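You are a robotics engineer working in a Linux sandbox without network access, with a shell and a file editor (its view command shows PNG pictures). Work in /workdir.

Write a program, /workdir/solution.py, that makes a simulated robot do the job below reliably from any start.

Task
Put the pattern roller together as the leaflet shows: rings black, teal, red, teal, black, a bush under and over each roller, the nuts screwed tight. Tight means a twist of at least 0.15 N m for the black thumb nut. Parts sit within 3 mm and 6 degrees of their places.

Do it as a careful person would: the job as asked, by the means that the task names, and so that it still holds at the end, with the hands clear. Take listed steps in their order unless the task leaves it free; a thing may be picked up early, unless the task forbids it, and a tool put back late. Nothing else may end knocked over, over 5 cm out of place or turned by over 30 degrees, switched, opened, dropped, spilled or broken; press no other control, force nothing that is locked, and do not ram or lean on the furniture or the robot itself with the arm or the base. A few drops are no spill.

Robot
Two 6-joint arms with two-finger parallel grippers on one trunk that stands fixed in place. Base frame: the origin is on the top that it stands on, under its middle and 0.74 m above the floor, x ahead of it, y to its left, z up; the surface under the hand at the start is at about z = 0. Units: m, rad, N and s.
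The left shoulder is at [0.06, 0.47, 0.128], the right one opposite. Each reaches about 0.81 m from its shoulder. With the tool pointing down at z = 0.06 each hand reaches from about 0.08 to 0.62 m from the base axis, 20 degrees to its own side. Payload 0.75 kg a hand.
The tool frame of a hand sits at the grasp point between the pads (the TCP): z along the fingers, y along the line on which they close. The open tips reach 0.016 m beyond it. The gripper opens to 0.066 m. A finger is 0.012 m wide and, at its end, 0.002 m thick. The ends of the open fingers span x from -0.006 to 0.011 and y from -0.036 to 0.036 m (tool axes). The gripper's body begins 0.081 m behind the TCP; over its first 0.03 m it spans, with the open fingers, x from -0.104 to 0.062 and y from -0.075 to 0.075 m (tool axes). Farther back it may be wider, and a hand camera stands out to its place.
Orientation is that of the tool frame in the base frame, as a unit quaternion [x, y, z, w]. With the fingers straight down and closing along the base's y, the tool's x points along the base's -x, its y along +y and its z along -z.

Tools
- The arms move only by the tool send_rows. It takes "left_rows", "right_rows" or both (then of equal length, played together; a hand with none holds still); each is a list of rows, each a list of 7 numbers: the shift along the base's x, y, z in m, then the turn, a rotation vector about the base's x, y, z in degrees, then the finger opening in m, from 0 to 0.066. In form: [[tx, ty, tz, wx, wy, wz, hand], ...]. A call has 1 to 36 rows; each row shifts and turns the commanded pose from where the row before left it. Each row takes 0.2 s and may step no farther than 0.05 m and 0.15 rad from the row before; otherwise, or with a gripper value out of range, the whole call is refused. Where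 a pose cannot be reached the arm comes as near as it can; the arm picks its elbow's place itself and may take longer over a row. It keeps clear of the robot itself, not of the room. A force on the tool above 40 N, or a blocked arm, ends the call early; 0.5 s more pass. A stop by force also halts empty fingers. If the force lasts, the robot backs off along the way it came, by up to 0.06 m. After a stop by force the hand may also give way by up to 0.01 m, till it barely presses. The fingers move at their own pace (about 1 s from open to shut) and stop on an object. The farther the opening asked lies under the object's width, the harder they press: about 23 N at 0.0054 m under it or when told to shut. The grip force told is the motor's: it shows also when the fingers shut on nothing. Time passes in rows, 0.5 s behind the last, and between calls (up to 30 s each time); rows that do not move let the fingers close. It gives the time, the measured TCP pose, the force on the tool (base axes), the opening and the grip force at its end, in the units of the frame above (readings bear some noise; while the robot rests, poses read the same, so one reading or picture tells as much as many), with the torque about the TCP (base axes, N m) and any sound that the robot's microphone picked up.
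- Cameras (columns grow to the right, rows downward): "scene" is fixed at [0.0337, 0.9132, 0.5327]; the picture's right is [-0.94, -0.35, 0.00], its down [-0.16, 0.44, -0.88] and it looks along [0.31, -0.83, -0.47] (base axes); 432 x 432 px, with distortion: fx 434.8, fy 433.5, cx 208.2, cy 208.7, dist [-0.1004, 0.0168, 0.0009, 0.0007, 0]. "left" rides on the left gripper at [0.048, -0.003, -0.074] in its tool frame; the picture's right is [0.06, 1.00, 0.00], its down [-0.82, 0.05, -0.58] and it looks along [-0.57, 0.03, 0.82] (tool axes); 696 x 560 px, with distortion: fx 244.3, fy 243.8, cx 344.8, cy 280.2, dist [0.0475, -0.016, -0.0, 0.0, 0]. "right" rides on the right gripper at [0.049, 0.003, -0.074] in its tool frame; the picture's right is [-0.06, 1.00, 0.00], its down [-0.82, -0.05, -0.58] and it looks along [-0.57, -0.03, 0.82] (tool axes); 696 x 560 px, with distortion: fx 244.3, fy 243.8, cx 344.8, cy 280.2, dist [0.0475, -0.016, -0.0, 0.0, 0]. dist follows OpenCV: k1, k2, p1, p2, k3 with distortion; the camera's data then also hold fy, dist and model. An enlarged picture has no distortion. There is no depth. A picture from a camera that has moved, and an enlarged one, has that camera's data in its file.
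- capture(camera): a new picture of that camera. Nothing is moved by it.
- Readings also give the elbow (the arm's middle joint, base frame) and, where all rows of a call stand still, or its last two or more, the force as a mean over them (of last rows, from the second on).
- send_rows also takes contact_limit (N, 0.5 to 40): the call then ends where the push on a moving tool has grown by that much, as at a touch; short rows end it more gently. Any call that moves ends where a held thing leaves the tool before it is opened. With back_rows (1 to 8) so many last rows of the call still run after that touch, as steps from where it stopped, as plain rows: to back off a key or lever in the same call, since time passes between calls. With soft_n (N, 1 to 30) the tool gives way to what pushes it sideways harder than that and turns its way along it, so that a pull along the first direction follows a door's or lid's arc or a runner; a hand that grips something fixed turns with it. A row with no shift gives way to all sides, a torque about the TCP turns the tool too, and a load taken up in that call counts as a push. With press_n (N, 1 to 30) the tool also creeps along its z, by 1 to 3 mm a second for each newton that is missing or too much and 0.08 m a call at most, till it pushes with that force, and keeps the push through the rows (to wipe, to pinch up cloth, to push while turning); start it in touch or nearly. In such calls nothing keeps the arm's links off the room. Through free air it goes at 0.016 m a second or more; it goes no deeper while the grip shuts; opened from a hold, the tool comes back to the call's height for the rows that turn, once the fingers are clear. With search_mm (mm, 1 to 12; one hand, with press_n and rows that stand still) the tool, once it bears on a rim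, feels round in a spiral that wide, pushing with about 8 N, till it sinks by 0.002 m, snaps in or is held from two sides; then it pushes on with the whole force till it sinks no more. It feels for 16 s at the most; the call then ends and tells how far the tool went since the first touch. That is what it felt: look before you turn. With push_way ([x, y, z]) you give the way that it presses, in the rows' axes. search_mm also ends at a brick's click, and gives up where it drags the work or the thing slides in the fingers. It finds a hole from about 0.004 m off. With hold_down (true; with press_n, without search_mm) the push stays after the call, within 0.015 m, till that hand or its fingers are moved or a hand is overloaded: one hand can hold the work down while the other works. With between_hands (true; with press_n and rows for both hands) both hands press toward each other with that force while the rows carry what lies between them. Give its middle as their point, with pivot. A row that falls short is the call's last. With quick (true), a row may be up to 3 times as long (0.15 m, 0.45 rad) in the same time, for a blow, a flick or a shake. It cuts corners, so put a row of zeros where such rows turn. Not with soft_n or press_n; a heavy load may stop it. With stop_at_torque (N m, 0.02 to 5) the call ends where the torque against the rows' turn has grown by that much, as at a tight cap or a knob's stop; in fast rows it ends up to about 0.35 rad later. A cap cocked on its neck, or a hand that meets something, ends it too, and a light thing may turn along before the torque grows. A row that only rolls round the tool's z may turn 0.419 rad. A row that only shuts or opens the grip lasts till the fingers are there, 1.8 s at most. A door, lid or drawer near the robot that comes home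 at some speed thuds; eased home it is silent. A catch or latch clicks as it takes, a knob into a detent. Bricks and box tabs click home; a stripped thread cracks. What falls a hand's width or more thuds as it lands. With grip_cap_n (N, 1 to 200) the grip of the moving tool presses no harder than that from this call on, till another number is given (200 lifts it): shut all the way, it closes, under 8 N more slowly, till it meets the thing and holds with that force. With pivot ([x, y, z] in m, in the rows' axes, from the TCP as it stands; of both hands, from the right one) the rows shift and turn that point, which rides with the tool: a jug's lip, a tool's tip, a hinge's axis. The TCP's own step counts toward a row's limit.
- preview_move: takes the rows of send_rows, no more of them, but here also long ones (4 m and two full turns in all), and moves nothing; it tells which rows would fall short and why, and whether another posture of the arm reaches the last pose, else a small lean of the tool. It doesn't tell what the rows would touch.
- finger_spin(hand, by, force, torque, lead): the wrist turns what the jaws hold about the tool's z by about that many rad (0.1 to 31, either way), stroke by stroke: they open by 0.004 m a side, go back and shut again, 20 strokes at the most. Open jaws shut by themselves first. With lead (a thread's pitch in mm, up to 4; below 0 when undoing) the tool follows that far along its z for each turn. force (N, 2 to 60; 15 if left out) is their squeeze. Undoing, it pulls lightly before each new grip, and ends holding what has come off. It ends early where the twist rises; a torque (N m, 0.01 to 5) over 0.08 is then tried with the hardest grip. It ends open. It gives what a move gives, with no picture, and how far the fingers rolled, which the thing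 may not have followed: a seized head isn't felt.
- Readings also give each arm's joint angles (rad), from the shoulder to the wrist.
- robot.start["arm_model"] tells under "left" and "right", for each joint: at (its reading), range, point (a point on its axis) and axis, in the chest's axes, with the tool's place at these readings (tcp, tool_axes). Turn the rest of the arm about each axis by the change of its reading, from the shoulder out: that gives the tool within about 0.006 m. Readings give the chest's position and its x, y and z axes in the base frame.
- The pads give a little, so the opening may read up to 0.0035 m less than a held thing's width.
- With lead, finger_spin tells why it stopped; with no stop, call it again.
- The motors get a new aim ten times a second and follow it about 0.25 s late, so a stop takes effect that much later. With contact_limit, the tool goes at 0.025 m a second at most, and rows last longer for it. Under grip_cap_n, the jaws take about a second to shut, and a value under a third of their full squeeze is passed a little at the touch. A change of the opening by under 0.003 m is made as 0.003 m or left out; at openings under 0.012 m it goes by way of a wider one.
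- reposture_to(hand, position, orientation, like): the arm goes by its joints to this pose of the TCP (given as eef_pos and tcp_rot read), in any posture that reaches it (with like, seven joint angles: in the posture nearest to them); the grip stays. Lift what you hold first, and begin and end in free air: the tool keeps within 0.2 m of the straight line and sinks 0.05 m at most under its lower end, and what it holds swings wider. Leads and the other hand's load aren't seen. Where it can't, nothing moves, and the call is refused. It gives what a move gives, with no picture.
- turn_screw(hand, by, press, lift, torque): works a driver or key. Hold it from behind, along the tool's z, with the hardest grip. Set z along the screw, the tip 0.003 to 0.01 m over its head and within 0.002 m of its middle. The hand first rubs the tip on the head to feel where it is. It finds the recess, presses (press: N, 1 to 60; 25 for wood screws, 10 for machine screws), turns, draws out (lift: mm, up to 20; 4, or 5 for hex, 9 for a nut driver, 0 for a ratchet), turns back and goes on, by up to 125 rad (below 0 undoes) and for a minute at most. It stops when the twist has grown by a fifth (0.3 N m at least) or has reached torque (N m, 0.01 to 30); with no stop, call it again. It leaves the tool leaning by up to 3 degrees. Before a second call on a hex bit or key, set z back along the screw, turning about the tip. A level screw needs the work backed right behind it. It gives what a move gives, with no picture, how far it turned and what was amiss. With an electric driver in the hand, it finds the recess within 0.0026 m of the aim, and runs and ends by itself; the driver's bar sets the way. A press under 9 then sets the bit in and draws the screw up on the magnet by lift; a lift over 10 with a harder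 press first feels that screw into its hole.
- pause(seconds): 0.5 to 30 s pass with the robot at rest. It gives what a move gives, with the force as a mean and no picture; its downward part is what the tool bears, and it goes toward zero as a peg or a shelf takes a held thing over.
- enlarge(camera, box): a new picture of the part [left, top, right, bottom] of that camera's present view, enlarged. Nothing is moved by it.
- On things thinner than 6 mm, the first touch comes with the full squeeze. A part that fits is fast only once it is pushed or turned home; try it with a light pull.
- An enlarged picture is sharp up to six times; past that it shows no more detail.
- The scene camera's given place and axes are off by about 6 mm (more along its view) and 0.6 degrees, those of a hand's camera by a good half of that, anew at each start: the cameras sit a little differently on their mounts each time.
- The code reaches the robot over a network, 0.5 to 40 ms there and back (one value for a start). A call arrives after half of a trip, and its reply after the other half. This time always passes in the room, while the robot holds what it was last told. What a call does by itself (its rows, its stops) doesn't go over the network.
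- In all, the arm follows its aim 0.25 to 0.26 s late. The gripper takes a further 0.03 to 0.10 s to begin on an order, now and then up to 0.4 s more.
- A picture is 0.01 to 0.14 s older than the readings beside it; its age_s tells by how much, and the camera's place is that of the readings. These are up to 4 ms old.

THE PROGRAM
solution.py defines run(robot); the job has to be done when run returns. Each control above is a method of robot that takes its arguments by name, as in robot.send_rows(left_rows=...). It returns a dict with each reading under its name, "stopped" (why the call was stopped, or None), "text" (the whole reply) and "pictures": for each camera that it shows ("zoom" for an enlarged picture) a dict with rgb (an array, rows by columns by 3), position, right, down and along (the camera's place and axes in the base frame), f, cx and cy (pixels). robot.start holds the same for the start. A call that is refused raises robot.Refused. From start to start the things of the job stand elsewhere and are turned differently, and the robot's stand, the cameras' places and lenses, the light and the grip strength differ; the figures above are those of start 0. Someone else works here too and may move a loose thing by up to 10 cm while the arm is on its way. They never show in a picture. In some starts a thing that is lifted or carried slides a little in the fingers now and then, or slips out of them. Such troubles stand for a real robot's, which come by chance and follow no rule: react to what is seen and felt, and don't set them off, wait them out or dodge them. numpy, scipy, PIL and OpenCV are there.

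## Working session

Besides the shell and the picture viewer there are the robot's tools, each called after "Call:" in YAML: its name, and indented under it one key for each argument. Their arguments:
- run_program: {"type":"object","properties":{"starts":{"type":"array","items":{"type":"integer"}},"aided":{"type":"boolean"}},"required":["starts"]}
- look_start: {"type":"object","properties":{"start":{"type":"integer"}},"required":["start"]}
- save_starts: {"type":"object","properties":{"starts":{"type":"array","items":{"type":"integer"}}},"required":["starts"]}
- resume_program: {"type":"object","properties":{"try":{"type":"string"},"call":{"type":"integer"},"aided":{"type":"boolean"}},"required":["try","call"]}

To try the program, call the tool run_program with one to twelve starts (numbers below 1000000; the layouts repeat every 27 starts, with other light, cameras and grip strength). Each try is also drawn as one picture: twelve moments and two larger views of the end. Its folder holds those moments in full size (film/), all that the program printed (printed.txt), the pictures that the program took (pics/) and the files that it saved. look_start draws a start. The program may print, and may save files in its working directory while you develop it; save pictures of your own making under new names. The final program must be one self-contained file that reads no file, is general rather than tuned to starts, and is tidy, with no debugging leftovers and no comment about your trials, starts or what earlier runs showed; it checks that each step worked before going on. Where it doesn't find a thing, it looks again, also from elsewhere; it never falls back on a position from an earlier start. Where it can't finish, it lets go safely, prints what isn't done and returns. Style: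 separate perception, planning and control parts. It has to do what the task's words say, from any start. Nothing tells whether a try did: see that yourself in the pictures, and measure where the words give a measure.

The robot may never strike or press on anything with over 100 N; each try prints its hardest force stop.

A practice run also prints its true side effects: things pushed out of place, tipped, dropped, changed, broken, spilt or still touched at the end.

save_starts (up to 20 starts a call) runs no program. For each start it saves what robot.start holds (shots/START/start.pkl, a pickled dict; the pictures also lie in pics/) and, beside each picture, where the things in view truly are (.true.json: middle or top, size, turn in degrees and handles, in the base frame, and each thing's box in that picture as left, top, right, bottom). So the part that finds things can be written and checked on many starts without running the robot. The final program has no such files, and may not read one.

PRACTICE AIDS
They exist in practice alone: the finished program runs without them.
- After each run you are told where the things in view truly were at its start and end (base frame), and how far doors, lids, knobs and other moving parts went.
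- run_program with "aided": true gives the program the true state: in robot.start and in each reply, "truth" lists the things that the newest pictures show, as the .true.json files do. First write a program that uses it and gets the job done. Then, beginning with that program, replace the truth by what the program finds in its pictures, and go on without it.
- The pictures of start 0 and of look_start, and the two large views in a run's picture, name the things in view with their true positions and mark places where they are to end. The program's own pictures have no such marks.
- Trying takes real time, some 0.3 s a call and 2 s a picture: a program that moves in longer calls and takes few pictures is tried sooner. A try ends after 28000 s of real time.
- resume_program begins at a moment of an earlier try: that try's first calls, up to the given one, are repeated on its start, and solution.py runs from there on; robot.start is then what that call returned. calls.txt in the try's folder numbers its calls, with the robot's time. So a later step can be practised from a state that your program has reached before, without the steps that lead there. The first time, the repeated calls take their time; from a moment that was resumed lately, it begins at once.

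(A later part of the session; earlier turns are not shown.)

```bash
cd /workdir; python3 - <<'E'
import json,pickle,glob
rows={}
for s in range(27):
    d=pickle.load(open(f'shots/{s}/start.pkl','rb'))
    T={}
    for c in ['scene','left','right']:
        for t in json.load(open(f'shots/{s}/pics/000_{c}.true.json'))['things']:
            T[(t['name'],tuple(t['centre']))]=t
    for k,t in sorted(T.items()):
        rows.setdefault(t['name'],[]).append((s,t['centre'],t['yaw'],t['tilt']))
for n in ['roller handle','roller cage','roller board','blue side plate','foam feed roller']:
    print(n)
    for r in rows[n]: print('  ',r)
for n in rows:
    if n in ['roller handle','roller cage','roller board','blue side plate','foam feed roller']: continue
    print(n,len(rows[n]))
    for r in rows[n]:
        if r[3]!=0 or r[1][2]<0.016: print('  ',r)
E
```

```text
roller handle
   (0, [0.265, -0.277, 0.07], -90.0, 1)
   (1, [0.198, -0.188, 0.043], -47.0, 15)
   (2, [0.265, -0.277, 0.07], -90.0, 1)
   (3, [0.265, -0.277, 0.07], -90.0, 1)
   (4, [0.265, -0.277, 0.07], -90.0, 1)
   (5, [0.265, -0.277, 0.07], -90.0, 1)
   (6, [0.265, -0.277, 0.07], -90.0, 1)
   (7, [0.265, -0.277, 0.07], -90.0, 1)
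   (8, [0.181, -0.093, 0.036], 86.0, 21)
   (9, [0.213, -0.211, 0.027], 37.0, 77)
   (10, [0.211, 0.019, 0.043], 25.0, 15)
   (11, [0.238, -0.262, 0.043], 16.0, 15)
   (12, [0.265, -0.277, 0.07], -90.0, 1)
   (13, [0.265, -0.277, 0.07], -90.0, 1)
   (14, [0.265, -0.277, 0.07], -90.0, 1)
   (15, [0.265, -0.277, 0.07], -90.0, 1)
   (16, [0.214, -0.066, 0.043], 38.0, 15)
   (17, [0.227, -0.109, 0.043], 34.0, 15)
   (18, [0.215, 0.007, 0.043], 7.0, 15)
   (19, [0.177, -0.174, 0.043], -81.0, 15)
   (20, [0.265, -0.277, 0.07], -90.0, 1)
   (21, [0.265, -0.277, 0.07], -90.0, 1)
   (22, [0.187, -0.225, 0.043], 7.0, 15)
   (23, [0.265, -0.277, 0.07], -90.0, 1)
   (24, [0.265, -0.277, 0.07], -90.0, 1)
   (25, [0.203, -0.219, 0.063], 3.0, 4)
   (26, [0.265, -0.277, 0.07], -90.0, 1)
roller cage
   (0, [0.33, 0.04, 0.094], -90.0, 0)
   (2, [0.33, 0.04, 0.094], -90.0, 0)
   (3, [0.33, 0.04, 0.094], -90.0, 0)
   (4, [0.33, 0.04, 0.094], -90.0, 0)
   (5, [0.33, 0.04, 0.094], -90.0, 0)
   (6, [0.33, 0.04, 0.094], -90.0, 0)
   (7, [0.33, 0.04, 0.094], -90.0, 0)
   (8, [0.344, 0.026, 0.094], -90.0, 0)
   (10, [0.33, 0.04, 0.094], -90.0, 0)
   (11, [0.33, 0.04, 0.094], -90.0, 0)
   (12, [0.33, 0.04, 0.094], -90.0, 0)
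   (13, [0.33, 0.04, 0.094], -90.0, 0)
   (14, [0.33, 0.04, 0.094], -90.0, 0)
   (15, [0.33, 0.04, 0.094], -90.0, 0)
   (16, [0.33, 0.04, 0.094], -90.0, 0)
   (17, [0.33, 0.04, 0.094], -90.0, 0)
   (18, [0.33, 0.04, 0.094], -90.0, 0)
   (20, [0.33, 0.04, 0.094], -90.0, 0)
   (21, [0.33, 0.04, 0.094], -90.0, 0)
   (22, [0.33, 0.04, 0.094], -90.0, 0)
   (23, [0.33, 0.04, 0.094], -90.0, 0)
   (24, [0.33, 0.04, 0.094], -90.0, 0)
   (25, [0.33, 0.04, 0.094], -90.0, 0)
   (26, [0.33, 0.04, 0.094], -90.0, 0)
roller board
   (5, [0.35, 0.02, 0.027], -90.0, 0)
   (6, [0.35, 0.02, 0.027], -90.0, 0)
   (14, [0.35, 0.02, 0.027], -90.0, 0)
   (15, [0.35, 0.02, 0.027], -90.0, 0)
   (16, [0.35, 0.02, 0.027], -90.0, 0)
   (17, [0.35, 0.02, 0.027], -90.0, 0)
   (21, [0.35, 0.02, 0.027], -90.0, 0)
blue side plate
   (0, [0.455, 0.04, 0.029], -90.0, 0)
   (1, [0.455, 0.04, 0.029], -90.0, 0)
   (2, [0.455, 0.04, 0.029], -90.0, 0)
   (3, [0.455, 0.04, 0.029], -90.0, 0)
   (4, [0.455, 0.04, 0.029], -90.0, 0)
   (5, [0.455, 0.04, 0.029], -90.0, 0)
   (6, [0.455, 0.04, 0.029], -90.0, 0)
   (7, [0.455, 0.04, 0.029], -90.0, 0)
   (8, [0.469, 0.026, 0.029], -90.0, 0)
   (9, [0.455, 0.04, 0.029], -90.0, 0)
   (10, [0.455, 0.04, 0.029], -90.0, 0)
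   (11, [0.455, 0.04, 0.029], -90.0, 0)
   (12, [0.455, 0.04, 0.029], -90.0, 0)
   (13, [0.455, 0.04, 0.029], -90.0, 0)
   (14, [0.455, 0.04, 0.029], -90.0, 0)
   (15, [0.455, 0.04, 0.029], -90.0, 0)
   (16, [0.455, 0.04, 0.029], -90.0, 0)
   (17, [0.455, 0.04, 0.029], -90.0, 0)
   (18, [0.455, 0.04, 0.029], -90.0, 0)
   (19, [0.455, 0.04, 0.029], -90.0, 0)
   (20, [0.455, 0.04, 0.029], -90.0, 0)
   (21, [0.455, 0.04, 0.029], -90.0, 0)
   (22, [0.455, 0.04, 0.029], -90.0, 0)
   (23, [0.455, 0.04, 0.029], -90.0, 0)
   (24, [0.455, 0.04, 0.029], -90.0, 0)
   (25, [0.455, 0.04, 0.029], -90.0, 0)
   (26, [0.455, 0.04, 0.029], -90.0, 0)
foam feed roller
   (0, [0.414, -0.148, 0.062], -103.0, 0)
   (1, [0.342, -0.091, 0.062], 70.0, 0)
   (2, [0.469, -0.128, 0.062], -15.0, 0)
   (3, [0.393, -0.066, 0.062], 1.0, 0)
   (4, [0.367, -0.137, 0.062], -26.0, 0)
   (5, [0.355, -0.179, 0.062], 92.0, 0)
   (6, [0.487, -0.161, 0.062], 106.0, 0)
   (7, [0.386, -0.162, 0.062], -72.0, 0)
   (8, [0.488, -0.209, 0.062], 117.0, 0)
   (9, [0.321, -0.141, 0.062], 9.0, 0)
   (10, [0.347, -0.153, 0.062], -33.0, 0)
   (11, [0.453, -0.12, 0.062], -41.0, 0)
   (12, [0.339, -0.187, 0.062], 57.0, 0)
   (13, [0.343, -0.106, 0.062], -176.0, 0)
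   (14, [0.413, -0.081, 0.062], 129.0, 0)
   (15, [0.416, -0.112, 0.062], 164.0, 0)
   (16, [0.433, -0.11, 0.062], 77.0, 0)
   (17, [0.381, -0.082, 0.062], -83.0, 0)
   (18, [0.328, -0.18, 0.062], -159.0, 0)
   (19, [0.363, -0.114, 0.062], -129.0, 0)
   (20, [0.382, -0.118, 0.062], -44.0, 0)
   (21, [0.482, -0.168, 0.062], 121.0, 0)
   (22, [0.32, -0.153, 0.062], -20.0, 0)
   (23, [0.336, -0.165, 0.062], 179.0, 0)
   (24, [0.343, -0.099, 0.062], -146.0, 0)
   (25, [0.49, -0.09, 0.062], 90.0, 0)
   (26, [0.434, -0.106, 0.062], -91.0, 0)
black stripe ring 54
   (2, [0.283, 0.448, 0.018], -113.0, 25)
   (5, [0.335, 0.444, 0.019], -122.0, 29)
   (9, [0.529, 0.419, 0.016], 12.0, 21)
   (26, [0.181, 0.386, 0.019], -120.0, 29)
black thumb nut 79
   (1, [0.53, -0.36, 0.01], 15.0, 0)
   (3, [0.129, -0.147, 0.012], -140.0, 90)
   (4, [0.394, -0.426, 0.01], -91.0, 0)
   (4, [0.557, -0.378, 0.01], -10.0, 133)
   (6, [0.169, -0.206, 0.01], -29.0, 0)
   (7, [0.556, -0.278, 0.01], 89.0, 144)
   (13, [0.318, -0.437, 0.01], 162.0, 144)
   (14, [0.172, -0.26, 0.015], 107.0, 44)
   (16, [0.356, -0.42, 0.01], 29.0, 0)
   (17, [0.131, -0.011, 0.012], -100.0, 90)
   (19, [0.427, -0.433, 0.01], -82.0, 0)
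   (22, [0.151, -0.116, 0.01], 0.0, 145)
   (23, [0.337, -0.449, 0.012], 80.0, 90)
   (24, [0.167, -0.171, 0.01], -17.0, 0)
   (25, [0.149, -0.276, 0.01], 41.0, 145)
red leaf ring 27
   (0, [0.162, 0.222, 0.026], -87.0, 18)
   (3, [0.167, 0.258, 0.027], -10.0, 21)
   (13, [0.172, 0.293, 0.028], -35.0, 25)
   (19, [0.166, 0.314, 0.026], 143.0, 20)
   (24, [0.163, 0.065, 0.026], -111.0, 18)
   (26, [0.172, 0.083, 0.028], 127.0, 25)
teal dot ring 54
   (1, [0.177, 0.145, 0.02], 35.0, 26)
   (2, [0.176, 0.328, 0.019], -152.0, 24)
   (6, [0.171, 0.116, 0.018], -66.0, 21)
   (7, [0.179, 0.176, 0.02], -17.0, 28)
   (9, [0.165, 0.235, 0.017], 156.0, 18)
   (9, [0.18, 0.037, 0.021], 180.0, 30)
   (10, [0.176, 0.314, 0.019], 12.0, 24)
   (11, [0.169, 0.09, 0.017], -7.0, 20)
   (12, [0.18, 0.162, 0.021], 153.0, 30)
   (13, [0.177, 0.119, 0.02], -164.0, 26)
   (14, [0.178, 0.245, 0.02], 138.0, 27)
   (15, [0.178, 0.12, 0.02], -65.0, 27)
   (16, [0.169, 0.039, 0.017], -179.0, 20)
   (18, [0.181, 0.201, 0.021], 146.0, 31)
   (20, [0.179, 0.28, 0.021], -49.0, 28)
   (21, [0.181, 0.353, 0.021], -40.0, 31)
white bush 103
   (0, [0.501, 0.457, 0.005], -108.0, 180)
   (1, [0.522, 0.311, 0.012], 112.0, 59)
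   (3, [0.527, 0.353, 0.005], -19.0, 0)
   (7, [0.454, 0.452, 0.011], -179.0, 90)
   (9, [0.394, 0.475, 0.005], -49.0, 180)
   (11, [0.528, 0.324, 0.005], -116.0, 0)
   (15, [0.278, 0.448, 0.011], -164.0, 51)
   (17, [0.442, 0.453, 0.005], -5.0, 0)
   (18, [0.377, 0.453, 0.005], -71.0, 0)
   (18, [0.538, 0.318, 0.005], 18.0, 180)
   (20, [0.314, 0.447, 0.012], 171.0, 57)
   (20, [0.542, 0.276, 0.005], 42.0, 180)
   (24, [0.251, 0.452, 0.011], -1.0, 90)
   (25, [0.527, 0.325, 0.005], 112.0, 0)
   (26, [0.306, 0.463, 0.005], -54.0, 180)
cork block 3
   (1, [0.35, -0.49, 0.014], 0.0, 0)
   (9, [0.35, -0.49, 0.014], 0.0, 0)
   (19, [0.35, -0.49, 0.014], 0.0, 0)
```

Call:
look_start:
  start: 1

```text
time_s: 0.0
left_eef_pos: [0.2992, 0.2932, 0.3479]
left_tcp_rot: [0.001, 1.0, 0.005, -0.007]
left_wrist_force: [0.6, -0.9, -0.2]
left_torque: [-0.01, -0.03, -0.03]
left_width: 0.0661
left_finger_force: 0.1
left_joint angles: [0.635, -0.117, 0.0, 1.295, 0.002, 1.981, 0.635]
left_elbow: [0.0789, 0.4561, 0.433]
right_eef_pos: [0.3002, -0.4698, 0.3237]
right_tcp_rot: [-0.002, 1.0, 0.0, -0.009]
right_wrist_force: [-0.8, -0.5, -0.5]
right_torque: [-0.01, 0.0, 0.04]
right_width: 0.0661
right_finger_force: 0.1
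right_joint angles: [0.0, -0.332, 0.0, 1.588, 0.0, 1.902, -0.005]
right_elbow: [0.0191, -0.4699, 0.431]
chest position: [-0.0001, -0.0001, 0.1279]
chest axes: [[1.0, 0.0, 0.0], [0.0, 1.0, 0.0], [0.0, 0.0, 1.0]]
pictures: runs/003_start1/pics/000_scene.png, runs/003_start1/pics/000_right.png, runs/003_start1/pics/000_left.png
```

View /workdir/runs/003_start1/pics/000_scene.png

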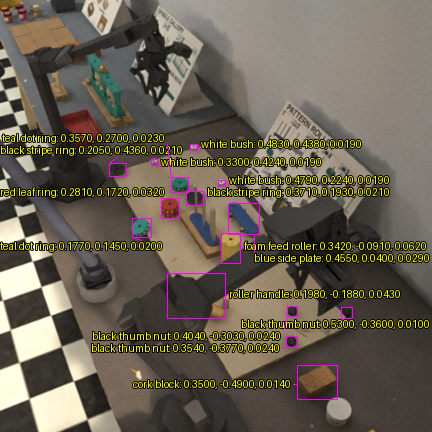

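View /workdir/runs/003_start1/pics/000_right.png

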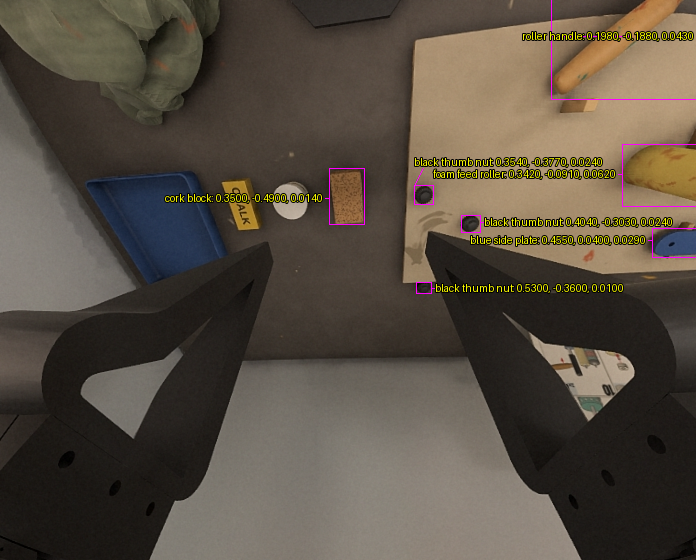

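View /workdir/shots/8/pics/000_right.png

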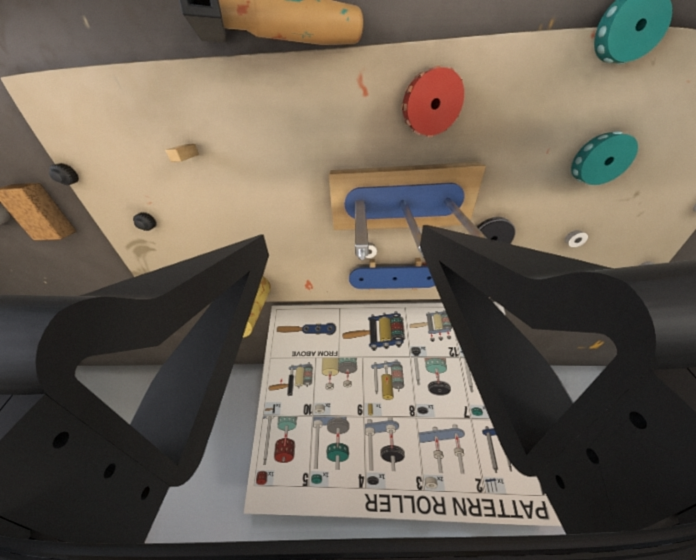

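View /workdir/shots/9/pics/000_left.png

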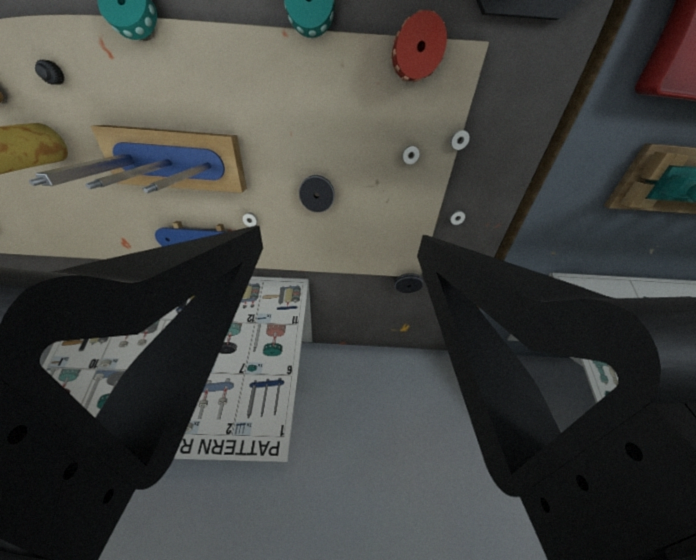

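```bash
cd /workdir; cat > solution.py <<'E'
import os, sys, time, pickle
def run(robot):
    print(os.getcwd(), sys.version, [m for m in dir(robot) if not m.startswith('__')])
    print({k:v for k,v in robot.start.items() if k in ('truth',)})
    for box in ([240,290,560,540],[250,395,410,500],[390,395,560,500],[250,300,410,420],[380,300,520,420],[320,150,500,300],[160,0,380,100]):
        r=robot.enlarge(camera='right',box=box)
        print(r['text'], {k:(v.shape if k=='rgb' else v) for k,v in r['pictures']['zoom'].items()})
    r=robot.capture(camera='left')
    print(r.keys(), r['text'])
E
```

```text
(no output)
```

Call:
run_program:
  starts: [8]
  aided: true

```text
start 8: the program ran to its end; ended at 0 s after 8 calls; force stops 0; side effects: none; picture: runs/004_start8/film.png
truly, at the start (base frame, m): white bush middle [0.423, -0.014, 0.019], turned -175.0 degrees; white bush middle [0.47, 0.396, 0.019], turned 147.0 degrees; white bush middle [0.415, 0.272, 0.019], turned -5.0 degrees; white bush middle [0.373, 0.41, 0.019], turned -42.0 degrees; foam feed roller middle [0.488, -0.209, 0.062], turned 117.0 degrees; black stripe ring middle [0.215, 0.366, 0.021], turned 135.0 degrees; teal dot ring middle [0.2, 0.218, 0.023], turned -173.0 degrees; red leaf ring middle [0.247, 0.046, 0.032], turned 62.0 degrees; teal dot ring middle [0.312, 0.249, 0.023], turned 89.0 degrees; black stripe ring middle [0.406, 0.158, 0.021], turned 53.0 degrees; roller handle middle [0.181, -0.093, 0.036], turned 86.0 degrees; blue side plate middle [0.469, 0.026, 0.029], turned -90.0 degrees; black thumb nut middle [0.521, -0.327, 0.024], turned 170.0 degrees; black thumb nut middle [0.366, -0.334, 0.024], turned 126.0 degrees; black thumb nut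 middle [0.3, -0.403, 0.024], turned 174.0 degrees; roller cage middle [0.344, 0.026, 0.094], turned -90.0 degrees
truly, at the end (base frame, m): white bush middle [0.423, -0.014, 0.019], turned -175.0 degrees; white bush middle [0.47, 0.396, 0.019], turned 147.0 degrees; white bush middle [0.415, 0.272, 0.019], turned -5.0 degrees; white bush middle [0.373, 0.41, 0.019], turned -42.0 degrees; foam feed roller middle [0.488, -0.209, 0.062], turned 117.0 degrees; black stripe ring middle [0.215, 0.366, 0.021], turned 135.0 degrees; teal dot ring middle [0.2, 0.218, 0.023], turned -173.0 degrees; red leaf ring middle [0.247, 0.046, 0.032], turned 62.0 degrees; teal dot ring middle [0.312, 0.249, 0.023], turned 89.0 degrees; black stripe ring middle [0.406, 0.158, 0.021], turned 53.0 degrees; roller handle middle [0.181, -0.093, 0.036], turned 86.0 degrees; blue side plate middle [0.469, 0.026, 0.029], turned -90.0 degrees; black thumb nut middle [0.521, -0.327, 0.024], turned 170.0 degrees; black thumb nut middle [0.366, -0.334, 0.024], turned 126.0 degrees; black thumb nut middle [0.3, -0.403, 0.024], turned 174.0 degrees; roller cage middle [0.344, 0.026, 0.094], turned -90.0 degrees
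, {'name': 'black thumb nut', 'centre': [0.3, -0.403, 0.024], 'size': [0.024, 0.024, 0.02], 'yaw': 174.0, 'tilt': 0, 'foot_top_z': [0.014, 0.034]}, {'name': 'roller cage', 'centre': [0.344, 0.026, 0.094], 'size': [0.146, 0.04, 0.148], 'yaw': -90.0, 'tilt': 0, 'foot_top_z': [0.02, 0.168]}]}
2.22 times; it has an f, cx and cy of its own {'position': array([ 0.2384, -0.0318,  0.3438]), 'right': array([ 0.0525,  0.9984, -0.02  ]), 'down': array([ 0.8234, -0.032 ,  0.5666]), 'along': array([ 0.5651, -0.0462, -0.8238]), 'f': 542.1, 'cx': 230.6, 'cy': -9.4, 'age_s': 0.038, 'rgb': (562, 696, 3)}
4.41 times; it has an f, cx and cy of its own {'position': array([ 0.2384, -0.0318,  0.3438]), 'right': array([ 0.0525,  0.9984, -0.02  ]), 'down': array([ 0.8234, -0.032 ,  0.5666]), 'along': array([ 0.5651, -0.0462, -0.8238]), 'f': 1077.3, 'cx': 411.9, 'cy': -441.9, 'age_s': 0.035, 'rgb': (562, 696, 3)}
4.22 times; it has an f, cx and cy of its own {'position': array([ 0.2384, -0.0318,  0.3438]), 'right': array([ 0.0525,  0.9984, -0.02  ]), 'down': array([ 0.8234, -0.032 ,  0.5666]), 'along': array([ 0.5651, -0.0462, -0.8238]), 'f': 1031.2, 'cx': -185.7, 'cy': -407.1, 'age_s': 0.041, 'rgb': (562, 696, 3)}
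4.37 times; it has an f, cx and cy of its own {'position': array([ 0.2384, -0.0318,  0.3438]), 'right': array([ 0.0525,  0.9984, -0.0199]), 'down': array([ 0.8234, -0.0321,  0.5666]), 'along': array([ 0.5651, -0.0462, -0.8238]), 'f': 1068.7, 'cx': 411.6, 'cy': -64.5, 'age_s': 0.038, 'rgb': (562, 696, 3)}
4.73 times; it has an f, cx and cy of its own {'position': array([ 0.2384, -0.0317,  0.3438]), 'right': array([ 0.0525,  0.9984, -0.0196]), 'down': array([ 0.8233, -0.0322,  0.5667]), 'along': array([ 0.5653, -0.0459, -0.8237]), 'f': 1156.3, 'cx': -140.9, 'cy': -92.0, 'age_s': 0.035, 'rgb': (562, 696, 3)}
3.78 times; it has an f, cx and cy of its own {'position': array([ 0.2385, -0.0315,  0.3435]), 'right': array([ 0.0525,  0.9984, -0.0192]), 'down': array([ 0.8232, -0.0324,  0.5669]), 'along': array([ 0.5654, -0.0456, -0.8236]), 'f': 922.8, 'cx': 106.2, 'cy': 486.8, 'age_s': 0.041, 'rgb': (562, 696, 3)}
3.26 times; it has an f, cx and cy of its own {'position': array([ 0.2388, -0.0318,  0.3429]), 'right': array([ 0.0529,  0.9984, -0.0195]), 'down': array([ 0.8232, -0.0326,  0.5669]), 'along': array([ 0.5654, -0.046 , -0.8236]), 'f': 796.4, 'cx': 583.6, 'cy': 973.7, 'age_s': 0.038, 'rgb': (562, 696, 3)}
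dict_keys(['stopped', 'text', 'taken', 'truth', 'pictures']) taken
```

```bash
cd /workdir; ls -R runs/004_start8; head -c 600 runs/004_start8/printed.txt; cat runs/004_start8/calls.txt
```

```text
runs/004_start8:
calls.txt
film
film.png
pics
printed.txt
solution.py

runs/004_start8/film:
00_0s.png
01_0s.png
02_0s.png
03_0s.png
04_0s.png
05_0s.png
06_0s.png
07_0s.png
08_0s.png
09_0s.png
10_0s.png
11_0s.png

runs/004_start8/pics:
000_left.json
000_left.png
000_right.json
000_right.png
000_scene.json
000_scene.png
001_zoom.json
001_zoom.png
002_zoom.json
002_zoom.png
003_zoom.json
003_zoom.png
004_zoom.json
004_zoom.png
005_zoom.json
005_zoom.png
006_zoom.json
006_zoom.png
007_zoom.json
007_zoom.png
008_left.json
008_left.png
/workdir/runs/004_start8 3.13.15 (main, Aug  5 2026, 12:25:43) [GCC 15.3.0] ['Refused', '_answer', '_n', 'start']
{'truth': [{'name': 'white bush', 'centre': [0.423, -0.014, 0.019], 'size': [0.022, 0.022, 0.009], 'yaw': -175.0, 'tilt': 0, 'foot_top_z': [0.014, 0.023]}, {'name': 'white bush', 'centre': [0.47, 0.396, 0.019], 'size': [0.022, 0.022, 0.009], 'yaw': 147.0, 'tilt': 0, 'foot_top_z': [0.014, 0.023]}, {'name': 'white bush', 'centre': [0.415, 0.272, 0.019], 'size': [0.022, 0.022, 0.009], 'yaw': -5.0, 'tilt': 0, 'foot_top_z': [0.014, 0.023]}, {'name': 'white bush', 'centre': [0.373, 0.41,1 0.1 s enlarge
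2 0.1 s enlarge
3 0.1 s enlarge
4 0.1 s enlarge
5 0.2 s enlarge
6 0.2 s enlarge
7 0.2 s enlarge
8 0.3 s capture
```

```bash
cd /workdir; python3 -c "
from PIL import Image
ims=[Image.open(f'runs/004_start8/pics/00{i}_zoom.png').rotate(180) for i in (3,2,5,4)]
W=Image.new('RGB',(1392,1124))
for i,m in enumerate(ims): W.paste(m,((i%2)*696,(i//2)*562))
W.save('pics/leaf.png')
"
```

```text
(no output)
```

View /workdir/pics/leaf.png

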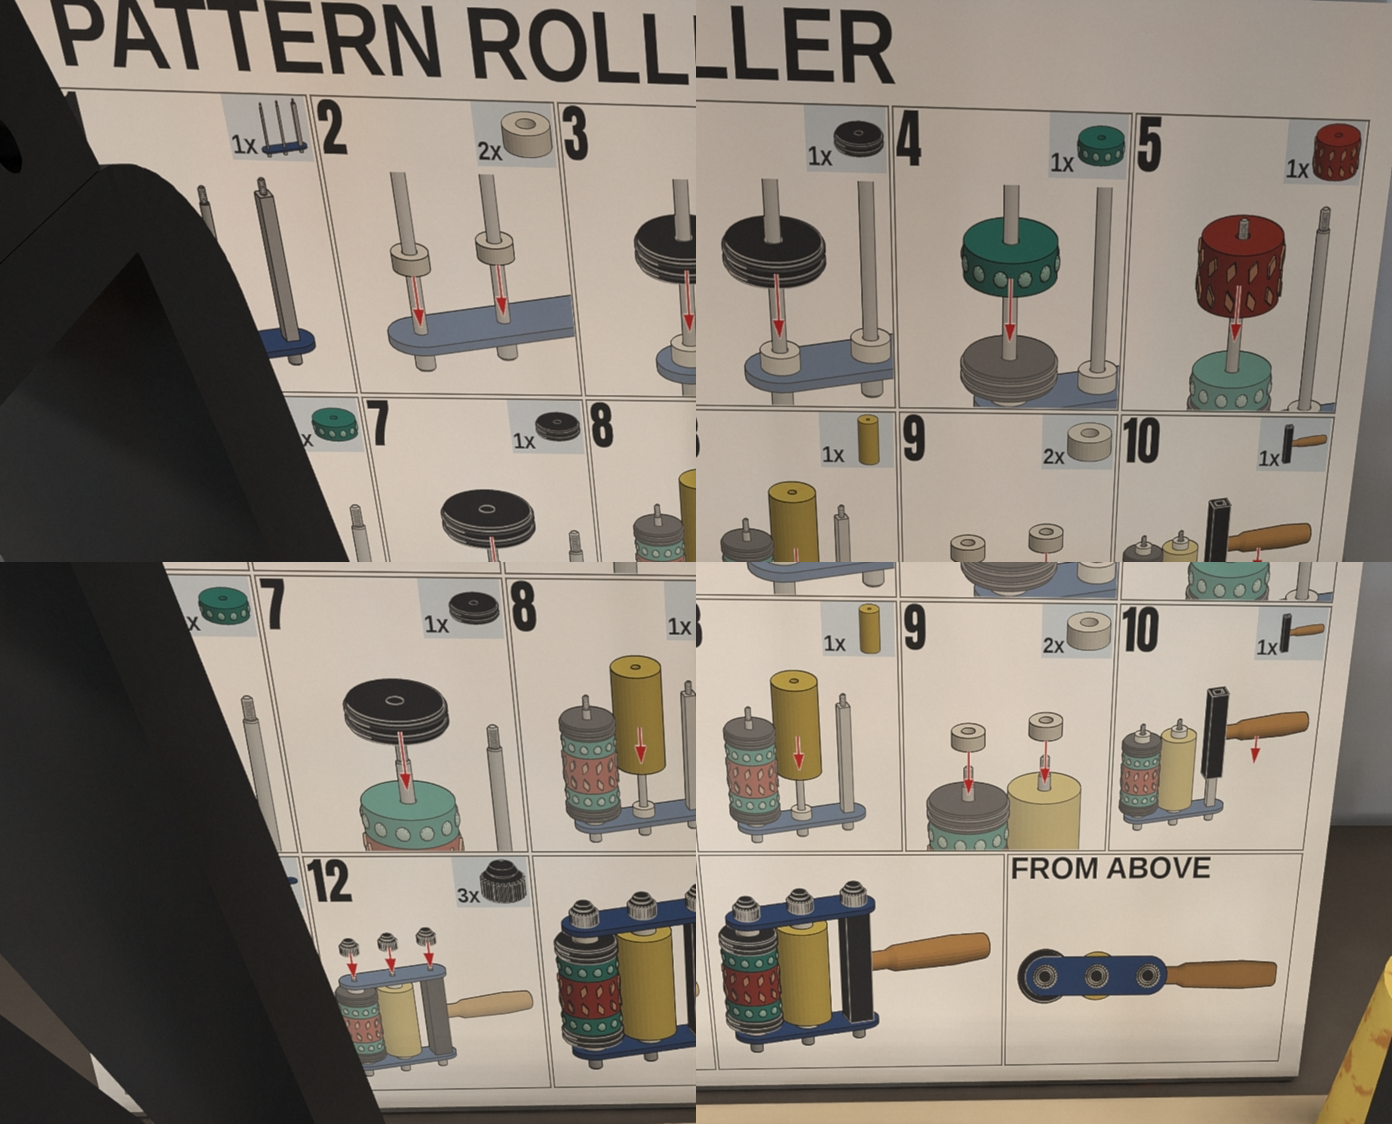

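View /workdir/runs/004_start8/film.png

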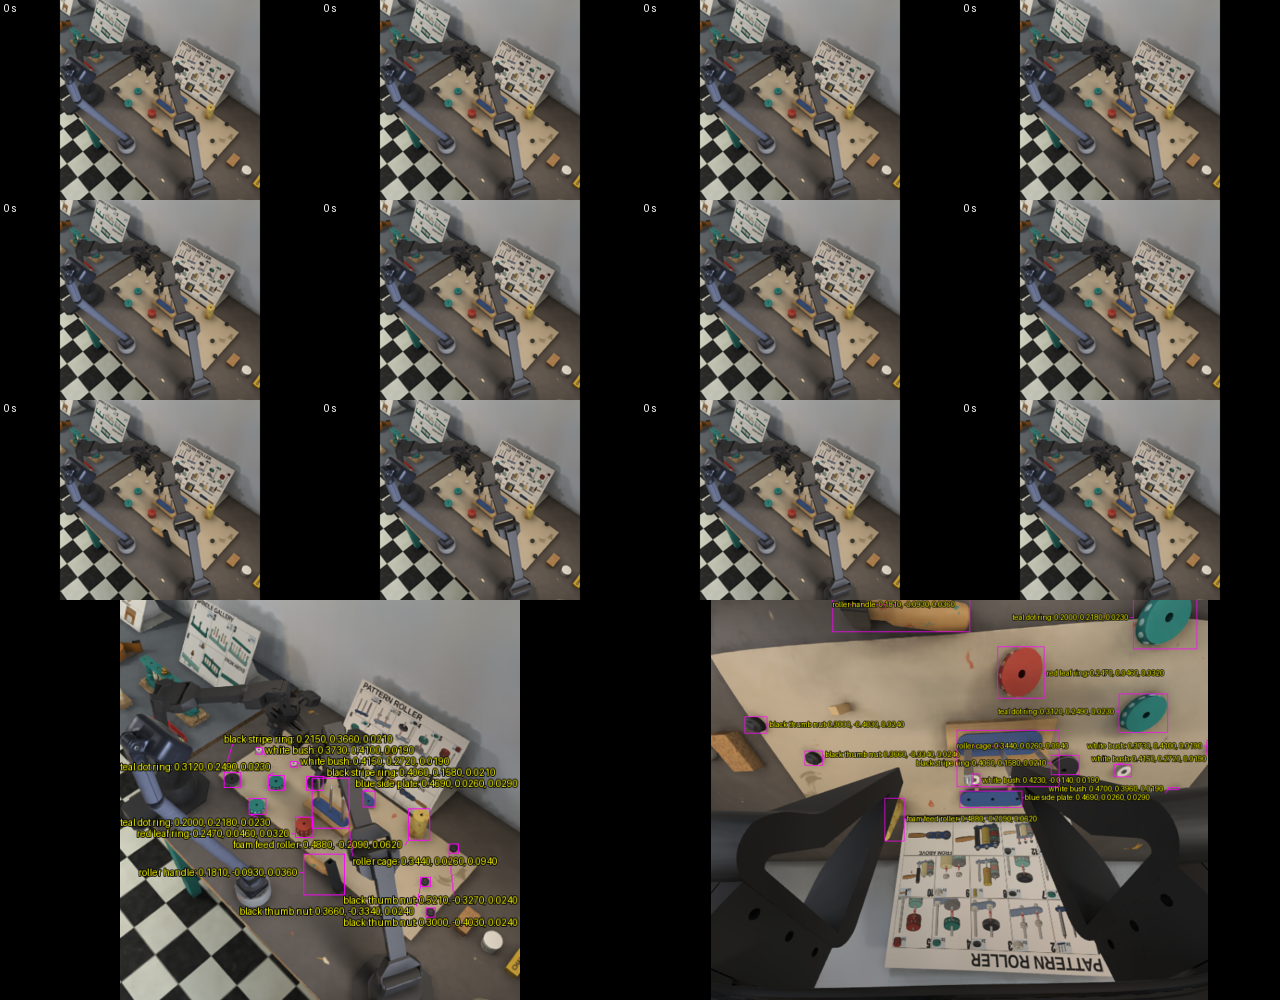

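View /workdir/runs/004_start8/pics/006_zoom.png

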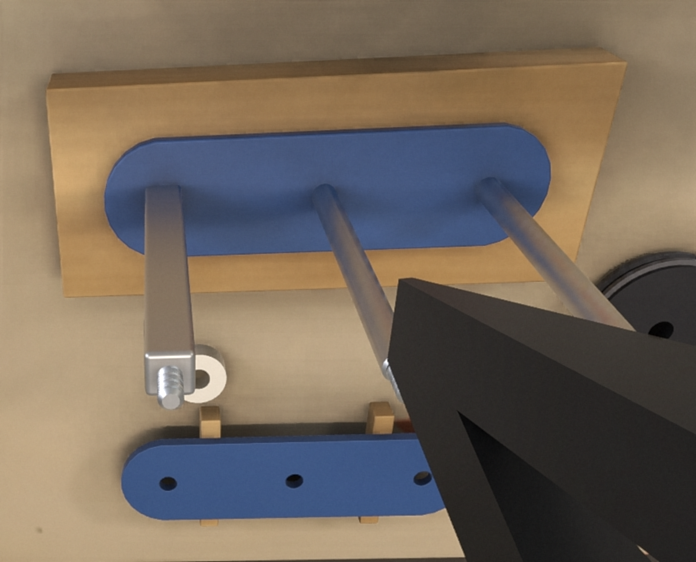

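```bash
cd /workdir; mkdir -p dev; cat > dev/probe.py <<'E'
import time, pickle, numpy as np
from scipy.spatial.transform import Rotation as Rot
np.set_printoptions(precision=4, suppress=True, linewidth=170)
class Log:
    def __init__(s, robot):
        s.r=robot; s.log=[]; s.start=robot.start; s.last=robot.start; s.Refused=robot.Refused
        s.log.append(('start',{},{k:v for k,v in robot.start.items() if k!='pictures'},{c:{k:v for k,v in p.items() if k!='rgb'} for c,p in robot.start.get('pictures',{}).items()},0))
    def __getattr__(s,name):
        def f(**kw):
            t=time.time()
            r=getattr(s.r,name)(**kw)
            s.log.append((name,kw,{k:v for k,v in r.items() if k!='pictures'},{c:{k:v for k,v in p.items() if k!='rgb'} for c,p in r.get('pictures',{}).items()},time.time()-t))
            if 'left_eef_pos' in r or 'right_eef_pos' in r: s.last={**s.last,**r}
            return r
        return f
    def save(s):
        pickle.dump(s.log,open('log.pkl','wb'))
E
cat > solution.py <<'E'
import sys; sys.path.insert(0,'/workdir/dev')
from probe import *
def run(robot):
    L=Log(robot)
    try:
        def mv(d,n=1,side='right',hold=0,**kw):
            t=time.time()
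            row=[x/n for x in d]+[0.066]
            r=L.send_rows(**{side+'_rows':[row]*n+[[0]*6+[0.066]]*hold},**kw)
            print(d,n,hold,'t',r['time_s'],r[side+'_eef_pos'],r[side+'_tcp_rot'],r[side+'_wrist_force'],r['stopped'],list(r['pictures']),round(time.time()-t,2))
            return r
        print(robot.start['right_eef_pos'],robot.start['right_tcp_rot'])
        r=mv([0]*6); print(r['text']); print(r.keys())
        mv([0]*6); mv([0]*6)
        r=L.pause(seconds=1); print(r['right_eef_pos'])
        mv([0,0.2,0,0,0,0],8)
        mv([0]*6); mv([0]*6)
        for ax in range(3):
            for sg in (1,-1):
                for i in range(8):
                    d=[0]*6; d[ax]=sg*0.001; mv(d)
        mv([0,0,-0.1,0,0,0],5)
        mv([0]*6)
        r=L.preview_move(right_rows=[[0.6,0,0,0,0,0,0.066]]); print(r)
    finally:
        L.save()
E
```

```text
(no output)
```

Call:
run_program:
  starts: [0]

```text
start 0: the program ran to its end; ended at 44 s after 58 calls; force stops 0; side effects: none; picture: runs/005_start0/film.png
truly, at the start (base frame, m): white bush middle [0.393, -0.004, 0.019], turned 148.0 degrees; white bush middle [0.355, 0.406, 0.019], turned -112.0 degrees; white bush middle [0.501, 0.457, 0.005], turned -108.0 degrees; white bush middle [0.42, 0.379, 0.019], turned 115.0 degrees; foam feed roller middle [0.414, -0.148, 0.062], turned -103.0 degrees; black stripe ring middle [0.487, 0.304, 0.021], turned -96.0 degrees; teal dot ring middle [0.267, 0.365, 0.023], turned -97.0 degrees; red leaf ring middle [0.162, 0.222, 0.026], turned -87.0 degrees; teal dot ring middle [0.219, 0.292, 0.023], turned 94.0 degrees; black stripe ring middle [0.393, 0.232, 0.021], turned 59.0 degrees; roller handle middle [0.265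, -0.277, 0.07], turned -90.0 degrees; blue side plate middle [0.455, 0.04, 0.029], turned -90.0 degrees; black thumb nut middle [0.489, -0.26, 0.024], turned -22.0 degrees; black thumb nut middle [0.3, -0.157, 0.024], turned 112.0 degrees; black thumb nut middle [0.412, -0.254, 0.024], turned 128.0 degrees; roller cage middle [0.33, 0.04, 0.094], turned -90.0 degrees
truly, at the end (base frame, m): white bush middle [0.393, -0.004, 0.019], turned 148.0 degrees; white bush middle [0.355, 0.406, 0.019], turned -112.0 degrees; white bush middle [0.501, 0.457, 0.005], turned -108.0 degrees; white bush middle [0.42, 0.379, 0.019], turned 115.0 degrees; foam feed roller middle [0.414, -0.148, 0.062], turned -103.0 degrees; black stripe ring middle [0.487, 0.304, 0.021], turned -96.0 degrees; teal dot ring middle [0.267, 0.365, 0.023], turned -97.0 degrees; red leaf ring middle [0.162, 0.222, 0.026], turned -87.0 degrees; teal dot ring middle [0.219, 0.292, 0.023], turned 94.0 degrees; black stripe ring middle [0.393, 0.232, 0.021], turned 59.0 degrees; roller handle middle [0.265, -0.277, 0.07], turned -90.0 degrees; blue side plate middle [0.455, 0.04, 0.029], turned -90.0 degrees; black thumb nut middle [0.489, -0.26, 0.024], turned -22.0 degrees; black thumb nut middle [0.3, -0.157, 0.024], turned 112.0 degrees; black thumb nut middle [0.412, -0.254, 0.024], turned 128.0 degrees; cork block middle [0.35, -0.49, 0.014], turned 0.0 degrees
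] None [] 0.51
[0, 0, 0.001, 0, 0, 0] 1 0 t 30.8 [0.3001, -0.2675, 0.3209] [-0.004, 1.0, -0.01, -0.009] [2.3, 3.5, 0.5] None [] 0.54
[0, 0, 0.001, 0, 0, 0] 1 0 t 31.5 [0.2996, -0.268, 0.321] [-0.004, 1.0, -0.011, -0.011] [0.8, 2.0, -2.8] None [] 0.52
[0, 0, 0.001, 0, 0, 0] 1 0 t 32.2 [0.2992, -0.2685, 0.321] [-0.004, 1.0, -0.011, -0.012] [-4.0, -0.1, -6.5] None [] 0.53
[0, 0, 0.001, 0, 0, 0] 1 0 t 32.9 [0.2993, -0.2684, 0.3234] [-0.004, 1.0, -0.01, -0.011] [-3.8, -3.2, -7.2] None [] 0.54
[0, 0, 0.001, 0, 0, 0] 1 0 t 33.6 [0.299, -0.2685, 0.3253] [-0.004, 1.0, -0.01, -0.01] [-4.5, -3.6, -7.3] None [] 0.56
[0, 0, 0.001, 0, 0, 0] 1 0 t 34.3 [0.299, -0.2685, 0.3254] [-0.004, 1.0, -0.01, -0.01] [-4.7, -2.2, -6.7] None [] 0.54
[0, 0, 0.001, 0, 0, 0] 1 0 t 35.0 [0.2985, -0.2688, 0.3277] [-0.004, 1.0, -0.01, -0.01] [-5.6, -3.8, -8.4] None [] 0.82
[0, 0, 0.001, 0, 0, 0] 1 0 t 35.7 [0.2985, -0.2688, 0.3279] [-0.004, 1.0, -0.01, -0.01] [-5.6, -3.0, -6.8] None [] 0.5
[0, 0, -0.001, 0, 0, 0] 1 0 t 36.5 [0.2986, -0.2688, 0.328] [-0.004, 1.0, -0.01, -0.01] [-4.9, -3.8, -6.6] None [] 0.5
[0, 0, -0.001, 0, 0, 0] 1 0 t 37.2 [0.299, -0.2686, 0.3281] [-0.003, 1.0, -0.009, -0.009] [-2.9, -1.0, -3.1] None [] 0.54
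[0, 0, -0.001, 0, 0, 0] 1 0 t 37.9 [0.2998, -0.2683, 0.328] [-0.004, 1.0, -0.007, -0.007] [2.1, 3.5, 4.1] None [] 0.56
[0, 0, -0.001, 0, 0, 0] 1 0 t 38.6 [0.3006, -0.2677, 0.3277] [-0.003, 1.0, -0.005, -0.005] [3.7, 3.9, 6.1] None [] 0.58
[0, 0, -0.001, 0, 0, 0] 1 0 t 39.3 [0.3005, -0.2676, 0.3269] [-0.003, 1.0, -0.006, -0.005] [4.0, 5.3, 6.3] None [] 0.57
[0, 0, -0.001, 0, 0, 0] 1 0 t 40.0 [0.301, -0.2675, 0.3261] [-0.003, 1.0, -0.006, -0.005] [4.6, 5.2, 6.3] None [] 0.53
[0, 0, -0.001, 0, 0, 0] 1 0 t 40.7 [0.3008, -0.2677, 0.324] [-0.004, 1.0, -0.007, -0.007] [5.1, 6.4, 6.6] None [] 0.83
[0, 0, -0.001, 0, 0, 0] 1 0 t 41.5 [0.3011, -0.2676, 0.3229] [-0.004, 1.0, -0.007, -0.007] [4.4, 6.1, 6.5] None [] 0.56
[0, 0, -0.1, 0, 0, 0] 5 0 t 43.0 [0.2998, -0.269, 0.2227] [-0.003, 1.0, -0.009, -0.009] [7.2, 5.8, 3.6] None [] 1.17
[0, 0, 0, 0, 0, 0] 1 0 t 43.7 [0.2996, -0.2687, 0.2222] [-0.003, 1.0, -0.009, -0.009] [7.2, 5.9, 3.4] None [] 0.52
{'stopped': None, 'text': 'right hand would fall short: row 1 (row 1: the arm is stretched; short by 0.352 m and 0.0 rad; no clear posture reaches the last pose from here)', 'right hand would fall short': 'row 1 (row 1: the arm is stretched; short by 0.352 m and 0.0 rad; no clear posture reaches the last pose from here)', 'pictures': {}}
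```

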